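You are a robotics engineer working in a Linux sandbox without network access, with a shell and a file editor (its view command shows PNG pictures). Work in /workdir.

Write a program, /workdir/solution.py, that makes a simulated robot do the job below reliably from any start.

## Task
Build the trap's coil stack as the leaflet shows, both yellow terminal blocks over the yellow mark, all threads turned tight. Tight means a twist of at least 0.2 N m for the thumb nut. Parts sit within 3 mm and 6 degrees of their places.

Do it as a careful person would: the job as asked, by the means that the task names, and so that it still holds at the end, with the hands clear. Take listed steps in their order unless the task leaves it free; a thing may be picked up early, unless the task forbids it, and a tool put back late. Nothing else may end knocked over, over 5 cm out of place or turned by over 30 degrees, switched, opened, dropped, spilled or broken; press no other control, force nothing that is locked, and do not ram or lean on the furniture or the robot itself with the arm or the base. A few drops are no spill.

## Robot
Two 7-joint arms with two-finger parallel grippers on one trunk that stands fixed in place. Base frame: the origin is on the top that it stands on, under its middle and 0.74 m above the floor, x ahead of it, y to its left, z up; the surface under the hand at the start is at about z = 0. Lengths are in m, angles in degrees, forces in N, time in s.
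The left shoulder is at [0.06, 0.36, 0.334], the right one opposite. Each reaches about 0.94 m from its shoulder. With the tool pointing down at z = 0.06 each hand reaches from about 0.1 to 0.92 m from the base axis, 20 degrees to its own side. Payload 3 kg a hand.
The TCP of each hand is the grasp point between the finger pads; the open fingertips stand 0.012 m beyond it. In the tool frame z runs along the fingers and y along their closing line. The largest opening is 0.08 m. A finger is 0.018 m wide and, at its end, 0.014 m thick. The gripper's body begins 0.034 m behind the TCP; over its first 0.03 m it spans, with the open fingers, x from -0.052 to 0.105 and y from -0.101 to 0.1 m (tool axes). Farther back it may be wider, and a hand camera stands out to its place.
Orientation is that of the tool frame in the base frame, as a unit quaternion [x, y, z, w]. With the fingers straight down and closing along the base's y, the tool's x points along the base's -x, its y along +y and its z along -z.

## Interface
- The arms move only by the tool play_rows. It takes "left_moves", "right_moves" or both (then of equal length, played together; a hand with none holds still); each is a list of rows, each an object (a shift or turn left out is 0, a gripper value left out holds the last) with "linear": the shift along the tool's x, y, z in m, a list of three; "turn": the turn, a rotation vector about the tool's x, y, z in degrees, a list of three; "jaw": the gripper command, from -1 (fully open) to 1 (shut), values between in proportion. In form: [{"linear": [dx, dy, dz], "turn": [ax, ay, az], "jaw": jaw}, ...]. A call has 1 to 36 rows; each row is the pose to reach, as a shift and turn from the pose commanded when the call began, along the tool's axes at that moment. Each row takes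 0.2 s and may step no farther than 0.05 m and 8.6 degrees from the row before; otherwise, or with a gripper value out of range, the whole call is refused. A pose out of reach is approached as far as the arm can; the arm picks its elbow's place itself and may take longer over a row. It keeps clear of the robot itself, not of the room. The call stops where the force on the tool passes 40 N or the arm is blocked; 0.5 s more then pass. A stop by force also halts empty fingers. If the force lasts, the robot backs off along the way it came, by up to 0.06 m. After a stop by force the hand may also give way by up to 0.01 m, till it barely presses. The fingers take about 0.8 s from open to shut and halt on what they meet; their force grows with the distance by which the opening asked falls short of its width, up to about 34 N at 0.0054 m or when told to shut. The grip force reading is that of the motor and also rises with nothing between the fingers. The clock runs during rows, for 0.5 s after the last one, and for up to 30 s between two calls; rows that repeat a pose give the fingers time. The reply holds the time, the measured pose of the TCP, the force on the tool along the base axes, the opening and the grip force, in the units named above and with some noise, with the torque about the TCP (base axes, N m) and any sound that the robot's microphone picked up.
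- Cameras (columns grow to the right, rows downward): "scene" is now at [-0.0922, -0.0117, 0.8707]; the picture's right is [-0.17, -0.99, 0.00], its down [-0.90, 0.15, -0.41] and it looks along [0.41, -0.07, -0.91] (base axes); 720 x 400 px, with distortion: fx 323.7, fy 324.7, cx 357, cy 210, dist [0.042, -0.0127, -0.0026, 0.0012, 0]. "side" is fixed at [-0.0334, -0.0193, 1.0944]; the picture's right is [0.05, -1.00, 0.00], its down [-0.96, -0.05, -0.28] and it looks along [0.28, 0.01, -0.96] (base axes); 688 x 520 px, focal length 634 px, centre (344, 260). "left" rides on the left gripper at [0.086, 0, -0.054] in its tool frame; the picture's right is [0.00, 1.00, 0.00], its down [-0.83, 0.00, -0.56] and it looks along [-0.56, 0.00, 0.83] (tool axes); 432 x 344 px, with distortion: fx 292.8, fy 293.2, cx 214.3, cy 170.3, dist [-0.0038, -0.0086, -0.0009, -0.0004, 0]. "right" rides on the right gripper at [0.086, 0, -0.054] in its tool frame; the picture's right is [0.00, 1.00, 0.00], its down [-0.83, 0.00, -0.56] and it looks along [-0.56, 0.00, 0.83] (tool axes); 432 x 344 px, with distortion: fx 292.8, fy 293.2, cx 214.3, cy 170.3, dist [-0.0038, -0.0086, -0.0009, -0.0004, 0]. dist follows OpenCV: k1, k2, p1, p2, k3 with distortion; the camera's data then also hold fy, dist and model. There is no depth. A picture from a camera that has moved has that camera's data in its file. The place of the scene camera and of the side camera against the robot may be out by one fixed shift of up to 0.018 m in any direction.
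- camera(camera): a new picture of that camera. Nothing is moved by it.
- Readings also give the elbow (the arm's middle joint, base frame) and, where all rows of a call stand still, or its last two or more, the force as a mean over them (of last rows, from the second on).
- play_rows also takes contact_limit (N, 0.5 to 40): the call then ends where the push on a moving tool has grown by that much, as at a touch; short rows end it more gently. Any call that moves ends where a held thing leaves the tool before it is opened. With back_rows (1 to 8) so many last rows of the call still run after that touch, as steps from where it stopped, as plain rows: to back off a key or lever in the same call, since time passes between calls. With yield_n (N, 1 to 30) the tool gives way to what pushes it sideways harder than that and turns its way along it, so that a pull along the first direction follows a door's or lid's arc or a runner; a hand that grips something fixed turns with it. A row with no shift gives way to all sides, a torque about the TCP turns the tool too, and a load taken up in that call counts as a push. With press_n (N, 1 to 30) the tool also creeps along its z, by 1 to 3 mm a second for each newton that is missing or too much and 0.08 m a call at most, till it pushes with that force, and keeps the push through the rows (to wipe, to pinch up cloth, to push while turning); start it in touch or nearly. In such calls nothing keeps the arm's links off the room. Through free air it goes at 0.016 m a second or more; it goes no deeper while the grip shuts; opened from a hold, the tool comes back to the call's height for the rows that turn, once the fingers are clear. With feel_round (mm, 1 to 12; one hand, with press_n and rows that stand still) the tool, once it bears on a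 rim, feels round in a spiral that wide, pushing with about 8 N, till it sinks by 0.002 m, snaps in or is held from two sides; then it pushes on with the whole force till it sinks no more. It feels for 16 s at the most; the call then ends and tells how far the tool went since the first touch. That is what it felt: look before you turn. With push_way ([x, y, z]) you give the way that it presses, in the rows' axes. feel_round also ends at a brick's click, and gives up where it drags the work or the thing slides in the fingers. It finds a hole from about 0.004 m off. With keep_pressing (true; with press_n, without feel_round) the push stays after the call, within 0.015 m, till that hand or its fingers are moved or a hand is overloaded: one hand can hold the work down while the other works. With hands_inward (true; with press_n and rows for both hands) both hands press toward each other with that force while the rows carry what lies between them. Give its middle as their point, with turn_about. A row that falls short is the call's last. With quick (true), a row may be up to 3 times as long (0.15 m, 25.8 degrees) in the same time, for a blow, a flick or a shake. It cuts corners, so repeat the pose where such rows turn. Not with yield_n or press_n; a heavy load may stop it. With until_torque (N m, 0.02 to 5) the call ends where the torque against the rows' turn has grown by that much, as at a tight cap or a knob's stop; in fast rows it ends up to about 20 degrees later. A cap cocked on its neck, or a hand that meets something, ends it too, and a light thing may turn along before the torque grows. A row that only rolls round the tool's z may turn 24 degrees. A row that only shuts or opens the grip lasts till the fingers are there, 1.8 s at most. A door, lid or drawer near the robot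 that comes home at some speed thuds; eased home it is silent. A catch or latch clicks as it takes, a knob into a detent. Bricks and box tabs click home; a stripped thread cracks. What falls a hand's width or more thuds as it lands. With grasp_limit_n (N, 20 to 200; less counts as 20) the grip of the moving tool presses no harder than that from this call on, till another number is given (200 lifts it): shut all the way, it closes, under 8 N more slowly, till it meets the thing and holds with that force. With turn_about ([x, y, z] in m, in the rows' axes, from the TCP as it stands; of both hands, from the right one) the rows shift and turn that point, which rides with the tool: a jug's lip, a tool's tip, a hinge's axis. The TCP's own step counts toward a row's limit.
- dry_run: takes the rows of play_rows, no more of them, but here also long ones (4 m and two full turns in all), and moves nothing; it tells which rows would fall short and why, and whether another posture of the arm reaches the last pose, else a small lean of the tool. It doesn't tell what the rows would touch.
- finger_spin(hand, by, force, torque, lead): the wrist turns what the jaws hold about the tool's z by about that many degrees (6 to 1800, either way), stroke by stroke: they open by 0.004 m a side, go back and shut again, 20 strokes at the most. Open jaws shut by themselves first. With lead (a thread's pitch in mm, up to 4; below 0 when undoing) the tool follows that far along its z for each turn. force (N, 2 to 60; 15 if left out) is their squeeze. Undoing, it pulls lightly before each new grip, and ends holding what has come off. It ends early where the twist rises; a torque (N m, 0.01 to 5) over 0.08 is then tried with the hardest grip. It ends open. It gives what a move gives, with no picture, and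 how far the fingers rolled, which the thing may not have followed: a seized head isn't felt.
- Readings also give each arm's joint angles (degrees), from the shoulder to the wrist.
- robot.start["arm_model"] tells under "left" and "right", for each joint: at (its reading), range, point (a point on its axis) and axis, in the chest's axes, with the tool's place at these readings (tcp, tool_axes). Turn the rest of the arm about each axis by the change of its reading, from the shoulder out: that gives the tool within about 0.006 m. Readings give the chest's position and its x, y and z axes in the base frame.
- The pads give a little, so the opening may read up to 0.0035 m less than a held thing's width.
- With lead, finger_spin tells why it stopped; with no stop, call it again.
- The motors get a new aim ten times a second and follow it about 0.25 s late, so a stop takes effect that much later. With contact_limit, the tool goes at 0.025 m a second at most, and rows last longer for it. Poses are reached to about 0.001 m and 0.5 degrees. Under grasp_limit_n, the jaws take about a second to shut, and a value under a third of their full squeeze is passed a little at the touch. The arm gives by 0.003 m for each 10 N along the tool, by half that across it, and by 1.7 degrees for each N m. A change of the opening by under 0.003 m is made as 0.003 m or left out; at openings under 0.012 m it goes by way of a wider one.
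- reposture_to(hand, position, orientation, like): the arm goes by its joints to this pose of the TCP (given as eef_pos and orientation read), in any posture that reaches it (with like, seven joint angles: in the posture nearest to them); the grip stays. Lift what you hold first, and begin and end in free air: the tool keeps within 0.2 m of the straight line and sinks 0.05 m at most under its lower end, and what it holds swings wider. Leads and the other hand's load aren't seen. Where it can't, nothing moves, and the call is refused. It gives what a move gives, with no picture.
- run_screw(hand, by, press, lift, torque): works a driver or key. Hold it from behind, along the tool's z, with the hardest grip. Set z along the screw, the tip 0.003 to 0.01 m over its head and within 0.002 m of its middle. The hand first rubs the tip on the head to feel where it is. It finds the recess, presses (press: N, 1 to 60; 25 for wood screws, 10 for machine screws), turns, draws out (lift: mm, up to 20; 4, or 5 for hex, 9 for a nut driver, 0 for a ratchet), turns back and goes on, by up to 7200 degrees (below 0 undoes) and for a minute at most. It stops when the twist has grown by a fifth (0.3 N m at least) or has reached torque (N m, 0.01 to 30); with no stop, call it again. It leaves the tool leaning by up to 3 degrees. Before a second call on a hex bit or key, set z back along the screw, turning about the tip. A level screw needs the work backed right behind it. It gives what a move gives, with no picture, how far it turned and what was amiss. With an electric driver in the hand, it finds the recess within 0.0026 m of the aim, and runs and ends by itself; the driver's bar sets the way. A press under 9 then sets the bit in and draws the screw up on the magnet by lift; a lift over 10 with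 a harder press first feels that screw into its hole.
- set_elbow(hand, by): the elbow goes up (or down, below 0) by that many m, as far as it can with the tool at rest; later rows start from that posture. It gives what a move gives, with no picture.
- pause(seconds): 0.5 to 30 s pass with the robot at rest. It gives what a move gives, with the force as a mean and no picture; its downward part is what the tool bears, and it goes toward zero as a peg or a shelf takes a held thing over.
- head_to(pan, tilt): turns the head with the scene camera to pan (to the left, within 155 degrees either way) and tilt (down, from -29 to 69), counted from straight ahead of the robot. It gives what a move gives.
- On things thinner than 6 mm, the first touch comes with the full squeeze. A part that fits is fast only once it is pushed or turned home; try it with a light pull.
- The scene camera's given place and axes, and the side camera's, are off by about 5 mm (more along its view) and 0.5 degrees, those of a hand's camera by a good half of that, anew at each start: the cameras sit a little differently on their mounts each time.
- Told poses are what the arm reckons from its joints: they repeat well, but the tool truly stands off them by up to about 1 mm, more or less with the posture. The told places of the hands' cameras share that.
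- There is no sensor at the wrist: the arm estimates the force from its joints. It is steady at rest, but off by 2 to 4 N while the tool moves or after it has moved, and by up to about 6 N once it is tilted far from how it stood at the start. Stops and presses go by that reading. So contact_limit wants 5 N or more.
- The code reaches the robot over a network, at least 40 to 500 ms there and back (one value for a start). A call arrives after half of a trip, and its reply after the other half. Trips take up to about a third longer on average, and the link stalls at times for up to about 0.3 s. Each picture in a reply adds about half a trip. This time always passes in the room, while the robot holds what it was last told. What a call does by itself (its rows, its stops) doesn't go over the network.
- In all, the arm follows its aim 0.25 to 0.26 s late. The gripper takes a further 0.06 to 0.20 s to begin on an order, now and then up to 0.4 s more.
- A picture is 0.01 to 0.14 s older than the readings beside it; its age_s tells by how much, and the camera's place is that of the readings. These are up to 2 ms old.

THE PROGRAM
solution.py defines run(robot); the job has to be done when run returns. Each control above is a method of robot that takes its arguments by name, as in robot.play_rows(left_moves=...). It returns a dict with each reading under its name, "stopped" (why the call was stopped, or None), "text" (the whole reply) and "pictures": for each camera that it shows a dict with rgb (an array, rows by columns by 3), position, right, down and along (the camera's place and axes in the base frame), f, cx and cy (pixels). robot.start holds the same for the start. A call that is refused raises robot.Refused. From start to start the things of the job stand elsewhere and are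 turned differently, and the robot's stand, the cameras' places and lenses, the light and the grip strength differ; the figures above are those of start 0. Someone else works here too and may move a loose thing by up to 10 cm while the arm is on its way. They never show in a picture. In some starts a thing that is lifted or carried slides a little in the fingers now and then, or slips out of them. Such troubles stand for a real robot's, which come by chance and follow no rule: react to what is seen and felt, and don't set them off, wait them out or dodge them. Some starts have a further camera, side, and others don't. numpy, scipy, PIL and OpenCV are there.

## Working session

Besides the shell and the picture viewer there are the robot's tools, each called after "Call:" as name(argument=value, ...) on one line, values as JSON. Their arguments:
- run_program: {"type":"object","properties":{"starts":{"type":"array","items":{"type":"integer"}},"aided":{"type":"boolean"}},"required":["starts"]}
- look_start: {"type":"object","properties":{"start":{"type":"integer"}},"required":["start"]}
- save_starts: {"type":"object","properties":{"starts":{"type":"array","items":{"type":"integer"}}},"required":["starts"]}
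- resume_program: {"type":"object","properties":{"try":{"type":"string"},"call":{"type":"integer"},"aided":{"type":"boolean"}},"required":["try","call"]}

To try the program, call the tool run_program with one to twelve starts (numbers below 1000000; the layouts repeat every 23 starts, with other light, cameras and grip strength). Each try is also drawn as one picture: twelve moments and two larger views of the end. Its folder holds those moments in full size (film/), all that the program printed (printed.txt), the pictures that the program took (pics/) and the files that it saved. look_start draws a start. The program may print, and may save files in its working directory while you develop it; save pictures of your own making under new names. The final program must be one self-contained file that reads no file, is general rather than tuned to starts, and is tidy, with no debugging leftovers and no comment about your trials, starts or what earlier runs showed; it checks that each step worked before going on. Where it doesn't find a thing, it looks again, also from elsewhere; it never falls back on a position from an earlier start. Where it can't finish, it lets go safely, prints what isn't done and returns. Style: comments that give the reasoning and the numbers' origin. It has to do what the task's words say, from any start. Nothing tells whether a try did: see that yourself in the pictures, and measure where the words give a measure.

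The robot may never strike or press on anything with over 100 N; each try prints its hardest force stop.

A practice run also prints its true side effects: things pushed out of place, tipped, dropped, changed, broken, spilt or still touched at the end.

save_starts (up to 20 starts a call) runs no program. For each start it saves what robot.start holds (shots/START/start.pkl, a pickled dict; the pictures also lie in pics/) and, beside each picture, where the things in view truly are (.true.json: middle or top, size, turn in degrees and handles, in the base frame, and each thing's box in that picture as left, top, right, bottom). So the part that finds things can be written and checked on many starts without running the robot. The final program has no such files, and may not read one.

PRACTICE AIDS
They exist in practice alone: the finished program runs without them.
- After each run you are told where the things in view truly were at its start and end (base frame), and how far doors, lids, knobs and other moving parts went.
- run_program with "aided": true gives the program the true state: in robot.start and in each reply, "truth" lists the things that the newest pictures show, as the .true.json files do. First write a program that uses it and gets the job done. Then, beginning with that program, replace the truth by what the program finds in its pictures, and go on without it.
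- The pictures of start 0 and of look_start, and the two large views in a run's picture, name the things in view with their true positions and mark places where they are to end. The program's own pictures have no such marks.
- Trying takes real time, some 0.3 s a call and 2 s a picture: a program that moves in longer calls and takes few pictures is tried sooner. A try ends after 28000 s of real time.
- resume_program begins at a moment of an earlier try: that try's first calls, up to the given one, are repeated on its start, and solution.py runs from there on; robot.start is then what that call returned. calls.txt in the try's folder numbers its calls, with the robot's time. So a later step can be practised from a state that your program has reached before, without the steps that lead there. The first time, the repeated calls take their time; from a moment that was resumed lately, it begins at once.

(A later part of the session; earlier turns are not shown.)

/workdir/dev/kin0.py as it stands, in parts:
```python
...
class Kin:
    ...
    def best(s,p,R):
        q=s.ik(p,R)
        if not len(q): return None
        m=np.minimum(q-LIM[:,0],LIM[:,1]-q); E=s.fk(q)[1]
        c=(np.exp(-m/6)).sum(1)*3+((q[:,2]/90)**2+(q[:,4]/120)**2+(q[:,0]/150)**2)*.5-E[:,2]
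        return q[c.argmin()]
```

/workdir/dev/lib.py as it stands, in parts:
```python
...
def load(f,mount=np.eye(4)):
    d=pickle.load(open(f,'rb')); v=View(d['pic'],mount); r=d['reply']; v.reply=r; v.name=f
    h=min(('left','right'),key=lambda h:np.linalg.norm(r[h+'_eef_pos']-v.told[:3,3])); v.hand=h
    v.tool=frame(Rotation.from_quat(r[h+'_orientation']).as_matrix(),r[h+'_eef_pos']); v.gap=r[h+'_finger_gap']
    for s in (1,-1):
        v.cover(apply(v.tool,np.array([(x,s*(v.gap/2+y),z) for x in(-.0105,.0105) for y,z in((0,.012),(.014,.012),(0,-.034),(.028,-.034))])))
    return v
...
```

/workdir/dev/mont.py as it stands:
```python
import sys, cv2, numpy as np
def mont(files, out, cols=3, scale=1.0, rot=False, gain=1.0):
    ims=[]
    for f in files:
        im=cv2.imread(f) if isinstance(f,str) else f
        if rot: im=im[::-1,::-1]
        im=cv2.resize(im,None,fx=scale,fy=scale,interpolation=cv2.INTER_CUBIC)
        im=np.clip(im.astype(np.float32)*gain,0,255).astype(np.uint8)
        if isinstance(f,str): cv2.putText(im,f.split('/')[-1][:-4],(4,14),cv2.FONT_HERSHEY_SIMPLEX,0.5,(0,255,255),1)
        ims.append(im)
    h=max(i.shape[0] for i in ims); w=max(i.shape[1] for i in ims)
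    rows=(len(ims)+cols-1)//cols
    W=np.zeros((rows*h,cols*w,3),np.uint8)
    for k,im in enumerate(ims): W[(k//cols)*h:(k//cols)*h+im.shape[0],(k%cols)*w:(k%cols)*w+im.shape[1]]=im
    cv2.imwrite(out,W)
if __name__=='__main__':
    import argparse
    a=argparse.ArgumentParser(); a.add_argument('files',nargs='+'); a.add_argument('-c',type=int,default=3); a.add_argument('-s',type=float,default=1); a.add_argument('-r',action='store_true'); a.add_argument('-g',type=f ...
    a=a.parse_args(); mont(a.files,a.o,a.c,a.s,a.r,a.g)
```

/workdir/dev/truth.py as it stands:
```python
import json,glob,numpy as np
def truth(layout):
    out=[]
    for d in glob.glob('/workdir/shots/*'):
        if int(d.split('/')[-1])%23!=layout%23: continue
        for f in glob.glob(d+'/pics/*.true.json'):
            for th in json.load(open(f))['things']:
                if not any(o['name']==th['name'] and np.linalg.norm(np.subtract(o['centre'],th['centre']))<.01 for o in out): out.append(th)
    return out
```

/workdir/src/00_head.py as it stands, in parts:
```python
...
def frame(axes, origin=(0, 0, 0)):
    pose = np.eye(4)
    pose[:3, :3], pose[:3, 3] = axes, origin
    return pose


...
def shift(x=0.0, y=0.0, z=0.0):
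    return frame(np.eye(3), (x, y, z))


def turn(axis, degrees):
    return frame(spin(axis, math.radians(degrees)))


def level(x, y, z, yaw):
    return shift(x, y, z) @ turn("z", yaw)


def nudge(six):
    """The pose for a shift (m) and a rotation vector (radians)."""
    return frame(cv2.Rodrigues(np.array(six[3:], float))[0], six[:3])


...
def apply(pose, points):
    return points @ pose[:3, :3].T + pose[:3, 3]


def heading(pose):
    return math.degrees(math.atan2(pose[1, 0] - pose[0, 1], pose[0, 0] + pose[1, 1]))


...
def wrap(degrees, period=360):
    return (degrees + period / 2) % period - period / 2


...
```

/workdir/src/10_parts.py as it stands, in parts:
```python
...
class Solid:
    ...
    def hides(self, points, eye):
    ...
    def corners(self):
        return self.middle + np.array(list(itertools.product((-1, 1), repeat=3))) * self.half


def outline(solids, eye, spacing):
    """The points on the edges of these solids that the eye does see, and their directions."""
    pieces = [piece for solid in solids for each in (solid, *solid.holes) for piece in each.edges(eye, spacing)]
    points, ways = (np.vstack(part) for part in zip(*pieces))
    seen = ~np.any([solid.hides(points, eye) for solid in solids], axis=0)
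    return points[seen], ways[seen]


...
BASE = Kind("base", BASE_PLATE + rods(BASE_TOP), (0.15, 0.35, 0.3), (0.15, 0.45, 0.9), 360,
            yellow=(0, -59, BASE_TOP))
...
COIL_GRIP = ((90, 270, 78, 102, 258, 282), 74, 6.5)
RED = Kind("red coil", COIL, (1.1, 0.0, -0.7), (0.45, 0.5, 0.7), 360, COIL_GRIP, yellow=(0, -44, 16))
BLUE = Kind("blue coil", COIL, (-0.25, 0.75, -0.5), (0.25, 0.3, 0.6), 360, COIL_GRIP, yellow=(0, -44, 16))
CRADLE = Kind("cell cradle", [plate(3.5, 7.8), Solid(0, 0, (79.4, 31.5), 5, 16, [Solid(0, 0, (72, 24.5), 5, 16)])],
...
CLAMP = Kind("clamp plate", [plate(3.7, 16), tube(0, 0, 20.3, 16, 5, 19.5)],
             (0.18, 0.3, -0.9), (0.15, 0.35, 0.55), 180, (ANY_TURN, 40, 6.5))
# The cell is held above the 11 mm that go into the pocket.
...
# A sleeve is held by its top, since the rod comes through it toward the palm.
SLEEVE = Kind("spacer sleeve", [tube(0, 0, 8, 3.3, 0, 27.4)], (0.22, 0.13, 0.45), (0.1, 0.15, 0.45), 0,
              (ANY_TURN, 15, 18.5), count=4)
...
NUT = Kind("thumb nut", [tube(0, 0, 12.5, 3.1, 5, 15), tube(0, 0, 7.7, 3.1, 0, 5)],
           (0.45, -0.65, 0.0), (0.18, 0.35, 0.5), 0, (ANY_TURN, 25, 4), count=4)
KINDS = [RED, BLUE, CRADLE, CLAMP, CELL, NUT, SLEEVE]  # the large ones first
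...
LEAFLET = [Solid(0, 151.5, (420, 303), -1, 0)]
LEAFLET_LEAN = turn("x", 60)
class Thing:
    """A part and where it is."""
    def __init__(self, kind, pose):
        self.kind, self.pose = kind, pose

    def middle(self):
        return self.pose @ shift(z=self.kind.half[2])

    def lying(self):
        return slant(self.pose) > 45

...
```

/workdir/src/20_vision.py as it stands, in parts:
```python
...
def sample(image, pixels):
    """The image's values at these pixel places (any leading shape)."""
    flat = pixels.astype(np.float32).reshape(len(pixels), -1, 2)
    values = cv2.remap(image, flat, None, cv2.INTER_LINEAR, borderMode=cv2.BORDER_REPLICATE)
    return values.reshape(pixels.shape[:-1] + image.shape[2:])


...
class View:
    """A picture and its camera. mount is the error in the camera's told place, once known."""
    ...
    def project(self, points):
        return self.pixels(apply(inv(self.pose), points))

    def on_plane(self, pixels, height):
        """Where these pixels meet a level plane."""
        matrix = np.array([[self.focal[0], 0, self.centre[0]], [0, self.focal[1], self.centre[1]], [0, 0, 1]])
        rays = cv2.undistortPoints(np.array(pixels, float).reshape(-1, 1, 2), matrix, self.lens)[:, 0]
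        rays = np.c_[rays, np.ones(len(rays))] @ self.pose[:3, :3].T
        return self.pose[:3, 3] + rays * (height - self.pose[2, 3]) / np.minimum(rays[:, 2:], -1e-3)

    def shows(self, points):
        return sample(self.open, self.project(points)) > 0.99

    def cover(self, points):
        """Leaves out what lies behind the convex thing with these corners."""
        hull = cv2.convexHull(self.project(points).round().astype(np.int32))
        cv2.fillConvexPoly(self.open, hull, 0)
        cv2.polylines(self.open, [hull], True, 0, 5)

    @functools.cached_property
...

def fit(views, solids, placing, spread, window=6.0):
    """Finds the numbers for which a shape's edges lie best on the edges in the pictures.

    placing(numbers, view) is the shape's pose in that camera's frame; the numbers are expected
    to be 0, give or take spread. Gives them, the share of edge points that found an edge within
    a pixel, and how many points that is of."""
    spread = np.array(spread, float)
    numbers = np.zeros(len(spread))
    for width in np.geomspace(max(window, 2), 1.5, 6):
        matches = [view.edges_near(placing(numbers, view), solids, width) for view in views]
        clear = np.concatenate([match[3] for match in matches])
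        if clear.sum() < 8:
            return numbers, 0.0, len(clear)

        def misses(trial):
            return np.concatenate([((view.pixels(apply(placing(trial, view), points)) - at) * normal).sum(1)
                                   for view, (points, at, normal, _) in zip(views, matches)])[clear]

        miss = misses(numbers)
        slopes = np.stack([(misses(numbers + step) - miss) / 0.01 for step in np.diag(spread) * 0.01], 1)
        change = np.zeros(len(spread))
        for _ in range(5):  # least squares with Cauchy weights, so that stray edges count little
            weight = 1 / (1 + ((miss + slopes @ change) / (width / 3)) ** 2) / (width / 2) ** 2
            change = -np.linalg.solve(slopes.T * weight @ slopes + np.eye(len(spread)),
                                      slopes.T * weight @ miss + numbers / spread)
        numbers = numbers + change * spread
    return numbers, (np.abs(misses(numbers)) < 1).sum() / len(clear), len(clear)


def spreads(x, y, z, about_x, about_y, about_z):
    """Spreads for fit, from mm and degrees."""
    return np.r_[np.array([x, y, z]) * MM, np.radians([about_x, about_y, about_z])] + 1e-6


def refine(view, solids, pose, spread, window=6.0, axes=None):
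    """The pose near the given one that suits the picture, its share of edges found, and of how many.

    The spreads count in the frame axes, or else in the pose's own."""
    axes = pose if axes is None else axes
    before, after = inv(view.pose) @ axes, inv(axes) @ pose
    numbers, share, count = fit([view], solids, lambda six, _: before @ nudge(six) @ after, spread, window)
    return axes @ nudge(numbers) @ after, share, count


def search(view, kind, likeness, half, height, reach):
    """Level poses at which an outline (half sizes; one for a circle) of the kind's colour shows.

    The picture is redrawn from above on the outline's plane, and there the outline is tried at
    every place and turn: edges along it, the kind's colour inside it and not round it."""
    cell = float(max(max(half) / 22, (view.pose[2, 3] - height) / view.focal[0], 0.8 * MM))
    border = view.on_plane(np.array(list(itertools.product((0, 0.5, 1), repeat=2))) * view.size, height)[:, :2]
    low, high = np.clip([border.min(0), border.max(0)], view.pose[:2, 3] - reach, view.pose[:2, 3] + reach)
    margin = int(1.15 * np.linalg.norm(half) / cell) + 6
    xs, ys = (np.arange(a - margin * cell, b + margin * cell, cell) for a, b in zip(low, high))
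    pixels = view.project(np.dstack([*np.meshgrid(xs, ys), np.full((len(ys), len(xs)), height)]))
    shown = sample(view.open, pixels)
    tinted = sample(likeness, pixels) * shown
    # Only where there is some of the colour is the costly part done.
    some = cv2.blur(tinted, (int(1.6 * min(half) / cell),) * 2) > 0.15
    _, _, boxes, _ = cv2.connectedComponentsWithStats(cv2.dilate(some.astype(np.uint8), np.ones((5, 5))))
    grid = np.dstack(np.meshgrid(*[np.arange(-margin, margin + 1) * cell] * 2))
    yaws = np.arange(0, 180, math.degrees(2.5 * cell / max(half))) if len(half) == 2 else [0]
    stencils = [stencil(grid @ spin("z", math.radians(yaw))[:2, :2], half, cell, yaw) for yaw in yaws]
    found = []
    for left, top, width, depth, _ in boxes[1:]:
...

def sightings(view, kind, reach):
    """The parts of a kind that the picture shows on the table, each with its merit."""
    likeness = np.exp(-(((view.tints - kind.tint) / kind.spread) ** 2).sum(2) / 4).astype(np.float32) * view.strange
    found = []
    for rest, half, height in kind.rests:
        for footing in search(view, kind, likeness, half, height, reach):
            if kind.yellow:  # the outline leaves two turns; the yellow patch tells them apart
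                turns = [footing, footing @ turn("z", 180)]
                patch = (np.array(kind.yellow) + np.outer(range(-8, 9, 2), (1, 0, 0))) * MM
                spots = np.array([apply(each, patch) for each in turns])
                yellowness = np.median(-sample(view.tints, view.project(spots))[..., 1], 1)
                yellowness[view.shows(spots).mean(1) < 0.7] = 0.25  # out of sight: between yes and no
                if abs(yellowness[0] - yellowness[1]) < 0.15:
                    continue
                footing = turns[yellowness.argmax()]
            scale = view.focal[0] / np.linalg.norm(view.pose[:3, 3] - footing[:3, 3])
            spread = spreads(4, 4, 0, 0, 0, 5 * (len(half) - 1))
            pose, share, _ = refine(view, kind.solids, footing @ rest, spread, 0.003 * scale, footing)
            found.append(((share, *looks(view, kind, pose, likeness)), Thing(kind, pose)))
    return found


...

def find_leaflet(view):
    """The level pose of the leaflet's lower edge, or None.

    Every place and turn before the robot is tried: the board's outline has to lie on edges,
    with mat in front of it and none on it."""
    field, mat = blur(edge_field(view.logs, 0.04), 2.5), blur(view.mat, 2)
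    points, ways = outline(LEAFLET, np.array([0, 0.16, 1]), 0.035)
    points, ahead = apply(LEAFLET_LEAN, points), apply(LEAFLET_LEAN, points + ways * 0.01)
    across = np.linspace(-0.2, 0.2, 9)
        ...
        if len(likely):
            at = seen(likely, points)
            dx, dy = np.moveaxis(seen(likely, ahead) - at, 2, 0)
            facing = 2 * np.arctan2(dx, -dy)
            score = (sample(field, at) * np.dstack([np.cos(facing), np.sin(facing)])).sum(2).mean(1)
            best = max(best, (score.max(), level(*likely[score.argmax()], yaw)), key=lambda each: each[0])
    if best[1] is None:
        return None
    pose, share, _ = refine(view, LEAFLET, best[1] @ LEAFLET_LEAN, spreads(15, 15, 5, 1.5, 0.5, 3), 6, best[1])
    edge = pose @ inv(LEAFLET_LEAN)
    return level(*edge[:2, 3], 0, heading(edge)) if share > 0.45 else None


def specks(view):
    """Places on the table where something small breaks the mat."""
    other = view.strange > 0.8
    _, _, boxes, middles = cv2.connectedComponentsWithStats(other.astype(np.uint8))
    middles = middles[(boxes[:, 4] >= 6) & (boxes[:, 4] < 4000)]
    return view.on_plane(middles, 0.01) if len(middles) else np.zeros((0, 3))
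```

View /workdir/pics/m.png

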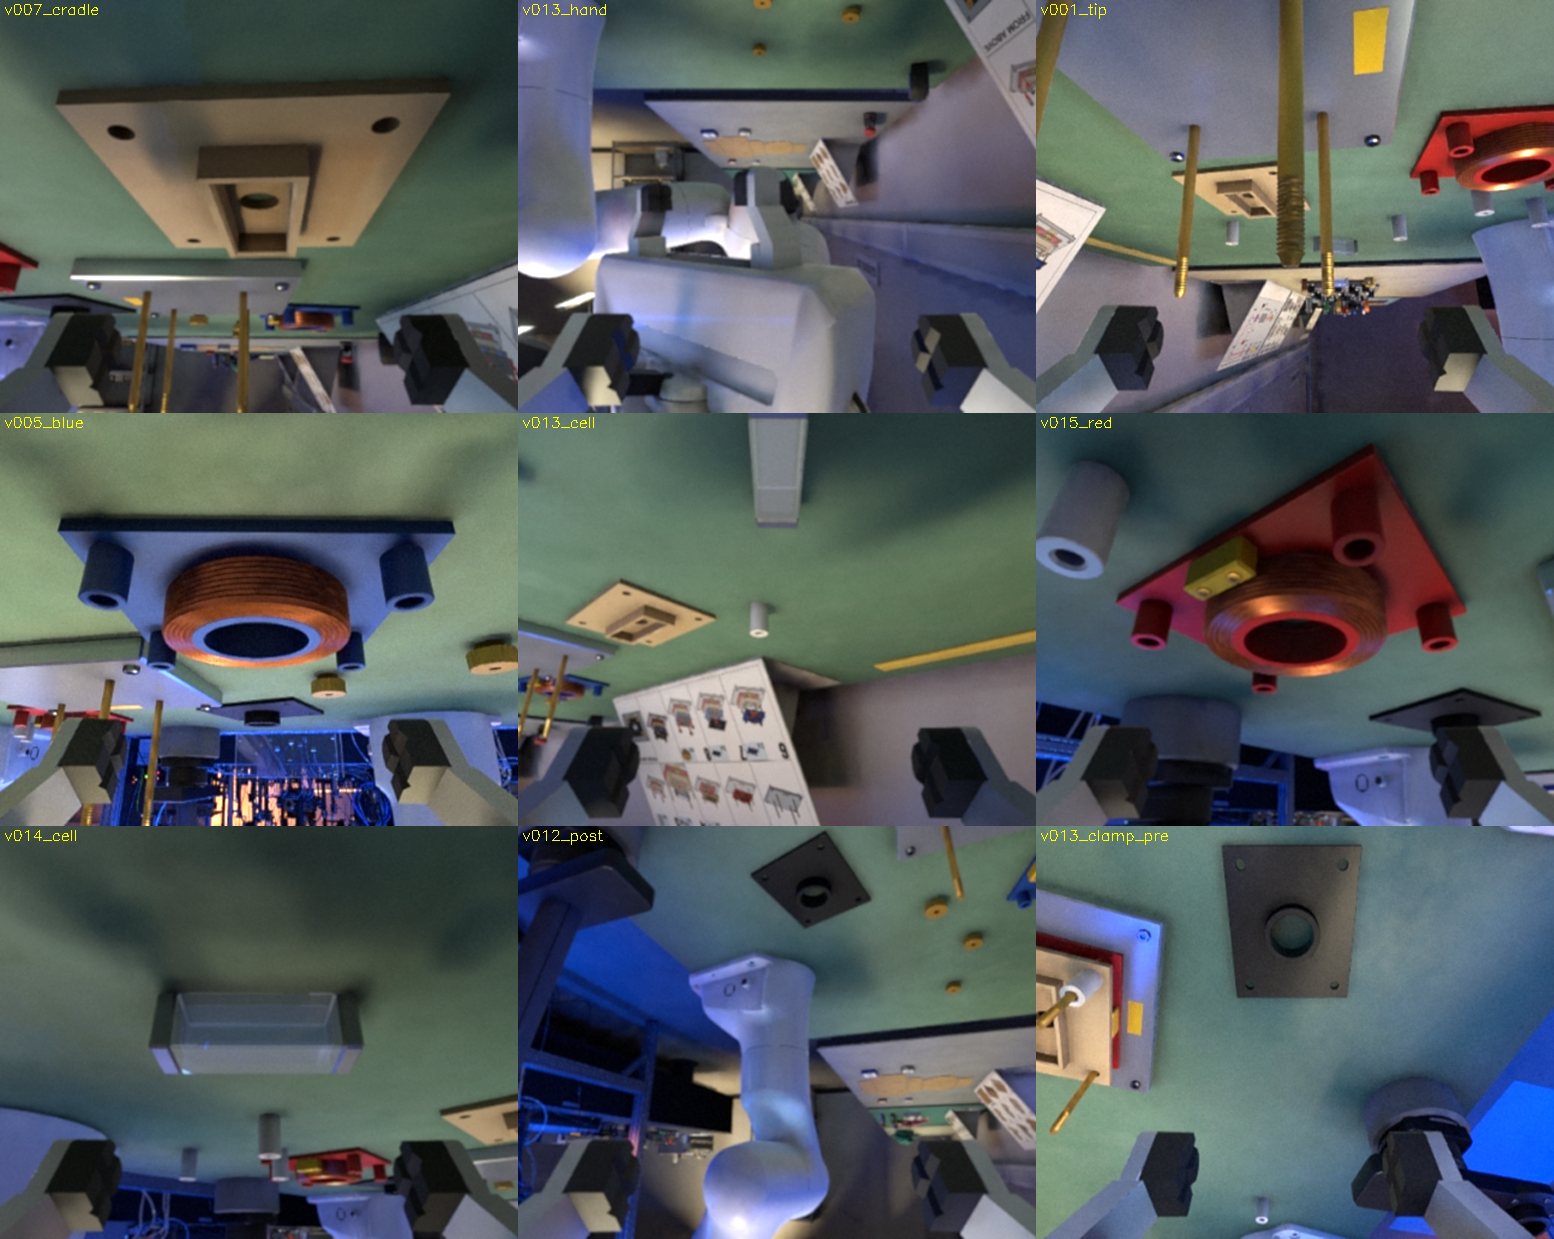

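```bash
cd /workdir; python - <<'E'
p='src/20_vision.py'; s=open(p).read()
a=s.index('def sightings('); b=s.index('def find_leaflet(')
s=s[:a]+'''def likeness(view, kind):
    """From 0 to 1, how well each pixel's colour suits the kind."""
    return np.exp(-(((view.tints - kind.tint) / kind.spread) ** 2).sum(2) / 4).astype(np.float32) * view.strange


def resemblance(view, kind, pose, alike):
    """From 0 to 1: the part's colour shows on it, mat shows round it, and enough of it is in view."""
    eye = apply(inv(pose), view.pose[:3, 3])
    rim = view.project(apply(pose, outline(kind.solids, eye, 0.004)[0]))
    margin = 3 + 0.1 * np.ptp(rim, axis=0).max()
    pixels = np.dstack(np.meshgrid(*np.linspace(rim.min(0) - margin, rim.max(0) + margin, 48).T))
    behind = apply(inv(pose), view.on_plane(pixels, -0.01))
    hit = np.array([solid.hides(behind, eye).reshape(48, 48) for solid in kind.solids])
    shown, body = sample(view.open, pixels) > 0.99, hit.any(0)
    wide, narrow = (cv2.dilate(body.astype(np.uint8), np.ones((size, size))) for size in (9, 3))
    own, around = hit[0] & ~hit[1:].any(0) & shown, (wide > narrow) & shown
    if own.sum() < 10 or around.sum() < 10 or shown[body].mean() < 0.65:
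        return 0.0
    return sample(alike, pixels)[own].mean() * (1 - sample(view.strange, pixels)[around].mean())


def candidates(view, kind):
    """Where a part of this kind may lie on the table, each with a merit from 0 to 1."""
    alike = likeness(view, kind)
    for rest, half, height in kind.rests:
        for footing in search(view, kind, alike, half, height):
            if kind.yellow:  # the outline leaves two turns; the yellow patch tells them apart
                turns = [footing, footing @ turn("z", 180)]
                patch = (np.array(kind.yellow) + np.outer(range(-8, 9, 2), (1, 0, 0))) * MM
                spots = np.array([apply(each, patch) for each in turns])
                yellowness = np.median(-sample(view.tints, view.project(spots))[..., 1], 1)
                yellowness[view.shows(spots).mean(1) < 0.7] = 0.25  # out of sight: between yes and no
                if abs(yellowness[0] - yellowness[1]) < 0.15:
                    continue
                footing = turns[yellowness.argmax()]
            spread = spreads(4, 4, 0, 0, 0, 5 * (len(half) - 1))
            pose, share = refine(view, kind.solids, footing @ rest, spread, 3 * MM, footing)
            thing = Thing(kind, pose)
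            # From aslant a standing sleeve looks much like a lying one, and it is the likelier.
            yield share * resemblance(view, kind, pose, alike) * (0.75 if thing.lying() else 1), thing


def sightings(view, kinds):
    """The parts that the picture shows. Where candidates overlap, plates win, and then merit."""
    found, taken = [], np.zeros(view.open.shape, bool)
    ranked = sorted((each for kind in kinds for each in candidates(view, kind) if each[0] > 0.22),
                    key=lambda each: (each[1].kind.radius < 0.05, -each[0]))
    for merit, thing in ranked:
        patch = view.patch(apply(thing.pose, thing.kind.solids[0].corners()))
        if taken[patch].mean() < 0.25:
            thing.merit = merit
            found.append(thing)
            taken |= patch
    return found


'''+s[b:]
s=s[:s.index('def specks(')].rstrip()+'\n'
s=s.replace('''    def cover(self, points):
        """Leaves out what lies behind the convex thing with these corners."""
        hull = cv2.convexHull(self.project(points).round().astype(np.int32))
        cv2.fillConvexPoly(self.open, hull, 0)
        cv2.polylines(self.open, [hull], True, 0, 5)
''','''    def patch(self, corners):
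        """The pixels behind which the convex thing with these corners lies."""
        hull = cv2.convexHull(self.project(corners).round().astype(np.int32))
        return cv2.fillConvexPoly(np.zeros(self.open.shape, np.uint8), hull, 1) > 0

    def cover(self, corners):
        self.open[cv2.dilate(self.patch(corners).astype(np.uint8), np.ones((5, 5))) > 0] = 0

    def keep_to(self, wanted):
        """Leaves out the pixels that look at places on the table which are not wanted."""
        coarse = np.dstack(np.meshgrid(*(np.arange(2, length, 4) for length in self.size)))
        keep = wanted(self.on_plane(coarse, 0.01)).reshape(coarse.shape[:2]).astype(np.float32)
        self.open *= cv2.resize(keep, tuple(self.size), interpolation=cv2.INTER_NEAREST)
''')
a=s.index('def refine('); b=s.index('def search(')
s=s[:a]+'''def refine(view, solids, pose, spread, leeway, axes=None):
    """The pose near the given one that suits the picture, and the share of its edges that were found.

    Edges are sought up to leeway (m) away. The spreads count in the frame axes, or in the pose's own."""
    axes = pose if axes is None else axes
    before, after = inv(view.pose) @ axes, inv(axes) @ pose
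    window = leeway * view.focal[0] / np.linalg.norm((before @ after)[:3, 3])
    numbers, share = fit([view], solids, lambda six, _: before @ nudge(six) @ after, spread, window)
    return axes @ nudge(numbers) @ after, share


'''+s[b:]
s=s.replace("def fit(views, solids, placing, spread, window=6.0):","def fit(views, solids, placing, spread, window):")
s=s.replace("""Gives them, the share of edge points that found an edge within
    a pixel, and how many points that is of.\"\"\"""","""Gives them, and the share of edge points that then have an edge
    within a pixel.\"\"\"""")
s=s.replace("return numbers, 0.0, len(clear)","return numbers, 0.0").replace("(np.abs(misses(numbers)) < 1).sum() / len(clear), len(clear)","(np.abs(misses(numbers)) < 1).sum() / len(clear)")
s=s.replace("pose, share, _ = refine(view, LEAFLET, best[1] @ LEAFLET_LEAN, spreads(15, 15, 5, 1.5, 0.5, 3), 6, best[1])","pose, share = refine(view, LEAFLET, best[1] @ LEAFLET_LEAN, spreads(15, 15, 5, 1.5, 0.5, 3), 0.02, best[1])")
s=s.replace("def search(view, kind, likeness, half, height, reach):","def search(view, kind, alike, half, height):").replace("sample(likeness, pixels) * shown","sample(alike, pixels) * shown")
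s=s.replace("""    low, high = np.clip([border.min(0), border.max(0)], view.pose[:2, 3] - reach, view.pose[:2, 3] + reach)
""","""    reach = 1.8 * view.pose[2, 3]  # up to 60 degrees aslant
    low, high = np.clip([border.min(0), border.max(0)], view.pose[:2, 3] - reach, view.pose[:2, 3] + reach)
""")
open(p,'w').write(s)
p='src/10_parts.py'; s=open(p).read()
s=s.replace("(0.18, 0.3, -0.9), (0.15, 0.35, 0.55)","(0.22, 0.15, -0.75), (0.16, 0.32, 0.45)")
s=s.replace("(0.22, 0.13, 0.45), (0.1, 0.15, 0.45)","(0.2, 0.15, 0.25), (0.1, 0.15, 0.55)")
s=s.replace("(0.45, -0.65, 0.0), (0.18, 0.35, 0.5)","(0.42, -0.48, -0.05), (0.18, 0.3, 0.45)")
s=s.replace("(1.1, 0.0, -0.7), (0.45, 0.5, 0.7)","(1.2, 0.05, -0.8), (0.45, 0.5, 0.7)")
s=s.replace("(-0.25, 0.75, -0.5), (0.25, 0.3, 0.6)","(-0.18, 0.72, -0.45), (0.22, 0.3, 0.6)")
s=s.replace("        self.kind, self.pose = kind, pose\n","        self.kind, self.pose, self.merit = kind, pose, 0.0\n")
open(p,'w').write(s)
E
cat > dev/t_sight.py <<'E'
exec(open('/workdir/dev/lib.py').read())
B=pickle.load(open('/workdir/dev/bases.pkl','rb'))
part=int(sys.argv[1]); cams=sys.argv[2].split(',')
import collections; stat=collections.Counter(); merits=collections.defaultdict(list)
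def views():
  for s in sorted(int(d.split('/')[-1]) for d in glob.glob('/workdir/shots/*')):
    st=pickle.load(open(f'/workdir/shots/{s}/start.pkl','rb'))
    for h in cams:
        v=View(st['pictures'][h])
        if h!='scene':
          tool=frame(Rotation.from_quat(st[h+'_orientation']).as_matrix(),st[h+'_eef_pos'])
          for sd in (1,-1): v.cover(apply(tool,np.array([(x,sd*(.04+y),z) for x in(-.0105,.0105) for y,z in((0,.012),(.014,.012),(0,-.034),(.028,-.034))])))
        yield s,f'{s}{h}',v
tt=[]
for k,(s,name,v) in enumerate(views()):
    if k%2!=part: continue
    T=truth(s); lf=[t for t in T if t['name']=='leaflet'][0]; F=level(*lf['centre'][:2],0,lf['yaw'])@shift(y=-.0965)
    v.cover(apply(F@LEAFLET_LEAN,LEAFLET[0].corners())); base=B[s%23]
    if 'scene' in name: base=sightings(v,[BASE])[0].pose
    v.cover(apply(base,np.vstack([x.corners() for x in BASE.solids])))
    v.keep_to(lambda P:(np.abs(apply(inv(F),P)[:,:2]-[0,-.22])<[.72,.41]).all(1))
    if v.open.mean()<.05: continue
    exp=[t for t in T if t['name'] in [k.name for k in KINDS] and v.shows(np.array([t['centre']])).all()]
    t0=time.time(); found=sightings(v,KINDS); tt.append(time.time()-t0); out=[]
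    for x in found:
        m=[t for t in T if t['name']==x.kind.name and np.hypot(*(x.middle()[:2,3]-t['centre'][:2]))<.025 and not x.lying()]
        if m:
            if m[0] in exp: exp.remove(m[0])
            stat[x.kind.name,'ok']+=1; merits[x.kind.name].append(x.merit)
            if x.kind.period and abs(wrap(heading(x.pose)-m[0]['yaw'],x.kind.period))>5: out.append(('YAW',x.kind.name))
        else:
            near=min((np.hypot(*(x.middle()[:2,3]-t['centre'][:2]))-max(t['size'])/2,t['name']) for t in T if t['name']!='leaflet')
            out.append(('F',x.kind.name,'lying' if x.lying() else '',round(float(x.merit),2),near[1] if near[0]<.02 else str(x.pose[:2,3].round(2)))); stat[x.kind.name,'false']+=1
    for t in exp: out.append(('MISS',t['name'])); stat[t['name'],'miss']+=1
    if out: print(name,out)
print(np.mean(tt),max(tt),sorted(stat.items())); print({k:np.percentile(v,[0,20,50]).round(2) for k,v in merits.items()})
E
export OMP_NUM_THREADS=1; (python dev/t_sight.py 0 scene >/tmp/a & python dev/t_sight.py 1 scene >/tmp/b; wait); cat /tmp/a /tmp/b
python - <<'E'
exec(open('/workdir/dev/lib.py').read())
for s in (0,1,2,3,12,35,1000,1001):
    st=pickle.load(open(f'/workdir/shots/{s}/start.pkl','rb')); h='left'; v=View(st['pictures'][h]); tool=frame(Rotation.from_quat(st[h+'_orientation']).as_matrix(),st[h+'_eef_pos'])
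    print(s,(inv(tool)@v.told)[:3,2:].T.ravel(),v.size,v.focal, st['pictures'][h]['along'],st[h+'_eef_pos'],st['right_eef_pos'])
E
```

```text
2scene [('MISS', 'spacer sleeve')]
4scene [('F', 'spacer sleeve', 'lying', 0.27, 'spacer sleeve'), ('MISS', 'spacer sleeve')]
6scene [('MISS', 'spacer sleeve'), ('MISS', 'spacer sleeve')]
8scene [('F', 'spacer sleeve', 'lying', 0.42, 'spacer sleeve'), ('MISS', 'clamp plate'), ('MISS', 'spacer sleeve'), ('MISS', 'thumb nut')]
10scene [('F', 'spacer sleeve', '', 0.41, 'spacer sleeve'), ('F', 'spacer sleeve', '', 0.37, 'spacer sleeve'), ('MISS', 'spacer sleeve'), ('MISS', 'spacer sleeve'), ('MISS', 'spacer sleeve')]
16scene [('MISS', 'blue coil'), ('MISS', 'thumb nut')]
22scene [('F', 'glass cell', '', 0.22, '[ 0.15 -0.43]'), ('MISS', 'red coil'), ('MISS', 'glass cell')]
24scene [('YAW', 'glass cell')]
1000scene [('MISS', 'thumb nut'), ('MISS', 'thumb nut')]
1002scene [('MISS', 'spacer sleeve')]
4.53280083835125 5.570633411407471 [(('blue coil', 'miss'), 1), (('blue coil', 'ok'), 15), (('cell cradle', 'ok'), 16), (('clamp plate', 'miss'), 1), (('clamp plate', 'ok'), 15), (('glass cell', 'false'), 1), (('glass cell', 'miss'), 1), (('glass cell', 'ok'), 15), (('red coil', 'miss'), 1), (('red coil', 'ok'), 15), (('spacer sleeve', 'false'), 4), (('spacer sleeve', 'miss'), 9), (('spacer sleeve', 'ok'), 53), (('thumb nut', 'miss'), 4), (('thumb nut', 'ok'), 58)]
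{'cell cradle': array([0.72, 0.79, 0.8 ]), 'blue coil': array([0.52, 0.57, 0.6 ]), 'clamp plate': array([0.22, 0.45, 0.58]), 'red coil': array([0.42, 0.51, 0.54]), 'glass cell': array([0.32, 0.45, 0.55]), 'spacer sleeve': array([0.25, 0.37, 0.49]), 'thumb nut': array([0.23, 0.29, 0.37])}
1scene [('YAW', 'glass cell')]
3scene [('MISS', 'thumb nut')]
5scene [('MISS', 'spacer sleeve'), ('MISS', 'thumb nut')]
7scene [('F', 'spacer sleeve', 'lying', 0.32, 'spacer sleeve'), ('F', 'glass cell', '', 0.23, '[ 0.22 -0.69]'), ('MISS', 'spacer sleeve'), ('MISS', 'thumb nut')]
9scene [('MISS', 'spacer sleeve')]
11scene [('MISS', 'thumb nut')]
13scene [('MISS', 'spacer sleeve')]
15scene [('F', 'spacer sleeve', 'lying', 0.43, 'spacer sleeve'), ('MISS', 'red coil'), ('MISS', 'spacer sleeve')]
17scene [('MISS', 'spacer sleeve')]
19scene [('YAW', 'glass cell'), ('F', 'spacer sleeve', 'lying', 0.41, 'spacer sleeve'), ('MISS', 'spacer sleeve'), ('MISS', 'spacer sleeve')]
21scene [('F', 'thumb nut', '', 0.25, 'ruler')]
35scene [('F', 'spacer sleeve', 'lying', 0.38, 'spacer sleeve'), ('F', 'spacer sleeve', '', 0.36, 'spacer sleeve'), ('F', 'spacer sleeve', '', 0.35, 'spacer sleeve'), ('F', 'spacer sleeve', '', 0.29, 'spacer sleeve'), ('MISS', 'glass cell'), ('MISS', 'spacer sleeve'), ('MISS', 'spacer sleeve'), ('MISS', 'spacer sleeve'), ('MISS', 'spacer sleeve'), ('MISS', 'thumb nut')]
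1001scene [('F', 'spacer sleeve', 'lying', 0.39, 'spacer sleeve'), ('F', 'spacer sleeve', 'lying', 0.28, 'spacer sleeve'), ('MISS', 'glass cell'), ('MISS', 'spacer sleeve'), ('MISS', 'spacer sleeve'), ('MISS', 'thumb nut')]
4.278306341171264 5.6371169090271 [(('blue coil', 'ok'), 15), (('cell cradle', 'ok'), 15), (('clamp plate', 'ok'), 15), (('glass cell', 'false'), 1), (('glass cell', 'miss'), 2), (('glass cell', 'ok'), 13), (('red coil', 'miss'), 1), (('red coil', 'ok'), 14), (('spacer sleeve', 'false'), 9), (('spacer sleeve', 'miss'), 14), (('spacer sleeve', 'ok'), 44), (('thumb nut', 'false'), 1), (('thumb nut', 'miss'), 6), (('thumb nut', 'ok'), 53)]
{'cell cradle': array([0.28, 0.75, 0.79]), 'blue coil': array([0.35, 0.6 , 0.62]), 'clamp plate': array([0.23, 0.37, 0.52]), 'red coil': array([0.48, 0.55, 0.58]), 'spacer sleeve': array([0.24, 0.44, 0.5 ]), 'thumb nut': array([0.24, 0.33, 0.38]), 'glass cell': array([0.34, 0.43, 0.55])}
0 [-0.562 -0.     0.827  0.086 -0.    -0.055] [432 344] [292.8 293.2] [ 0.562  0.    -0.827] [0.5493, 0.1421, 0.3779] [0.4596, -0.2978, 0.3624]
1 [-0.563 -0.001  0.827  0.086 -0.001 -0.055] [432 344] [292.8 293.2] [ 0.561 -0.001 -0.828] [0.493, 0.313, 0.3218] [0.5103, -0.074, 0.3921]
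2 [-0.564 -0.     0.826  0.086  0.    -0.055] [432 344] [292.8 293.2] [ 0.563 -0.001 -0.827] [0.399, 0.5014, 0.3932] [0.608, 0.0221, 0.3657]
3 [-0.562 -0.001  0.827  0.086  0.001 -0.055] [432 344] [292.8 293.2] [ 0.562 -0.001 -0.827] [0.6016, 0.202, 0.2889] [0.482, -0.3027, 0.2984]
12 [-0.564 -0.     0.826  0.086 -0.    -0.055] [432 344] [292.8 293.2] [ 0.564 -0.    -0.826] [0.3921, 0.5252, 0.3022] [0.5613, 0.094, 0.3754]
35 [-0.561  0.     0.828  0.086  0.    -0.055] [432 344] [292.8 293.2] [ 0.561  0.    -0.828] [0.4495, 0.499, 0.3348] [0.4829, 0.0479, 0.3788]
1000 [-0.562  0.     0.827  0.087  0.    -0.055] [432 344] [292.8 293.2] [ 0.561  0.    -0.828] [0.5098, 0.374, 0.2948] [0.6832, -0.1378, 0.369]
1001 [-0.561  0.     0.828  0.087 -0.001 -0.055] [432 344] [292.8 293.2] [ 0.561  0.    -0.828] [0.3688, 0.5471, 0.3276] [0.5149, 0.0769, 0.2973]
```

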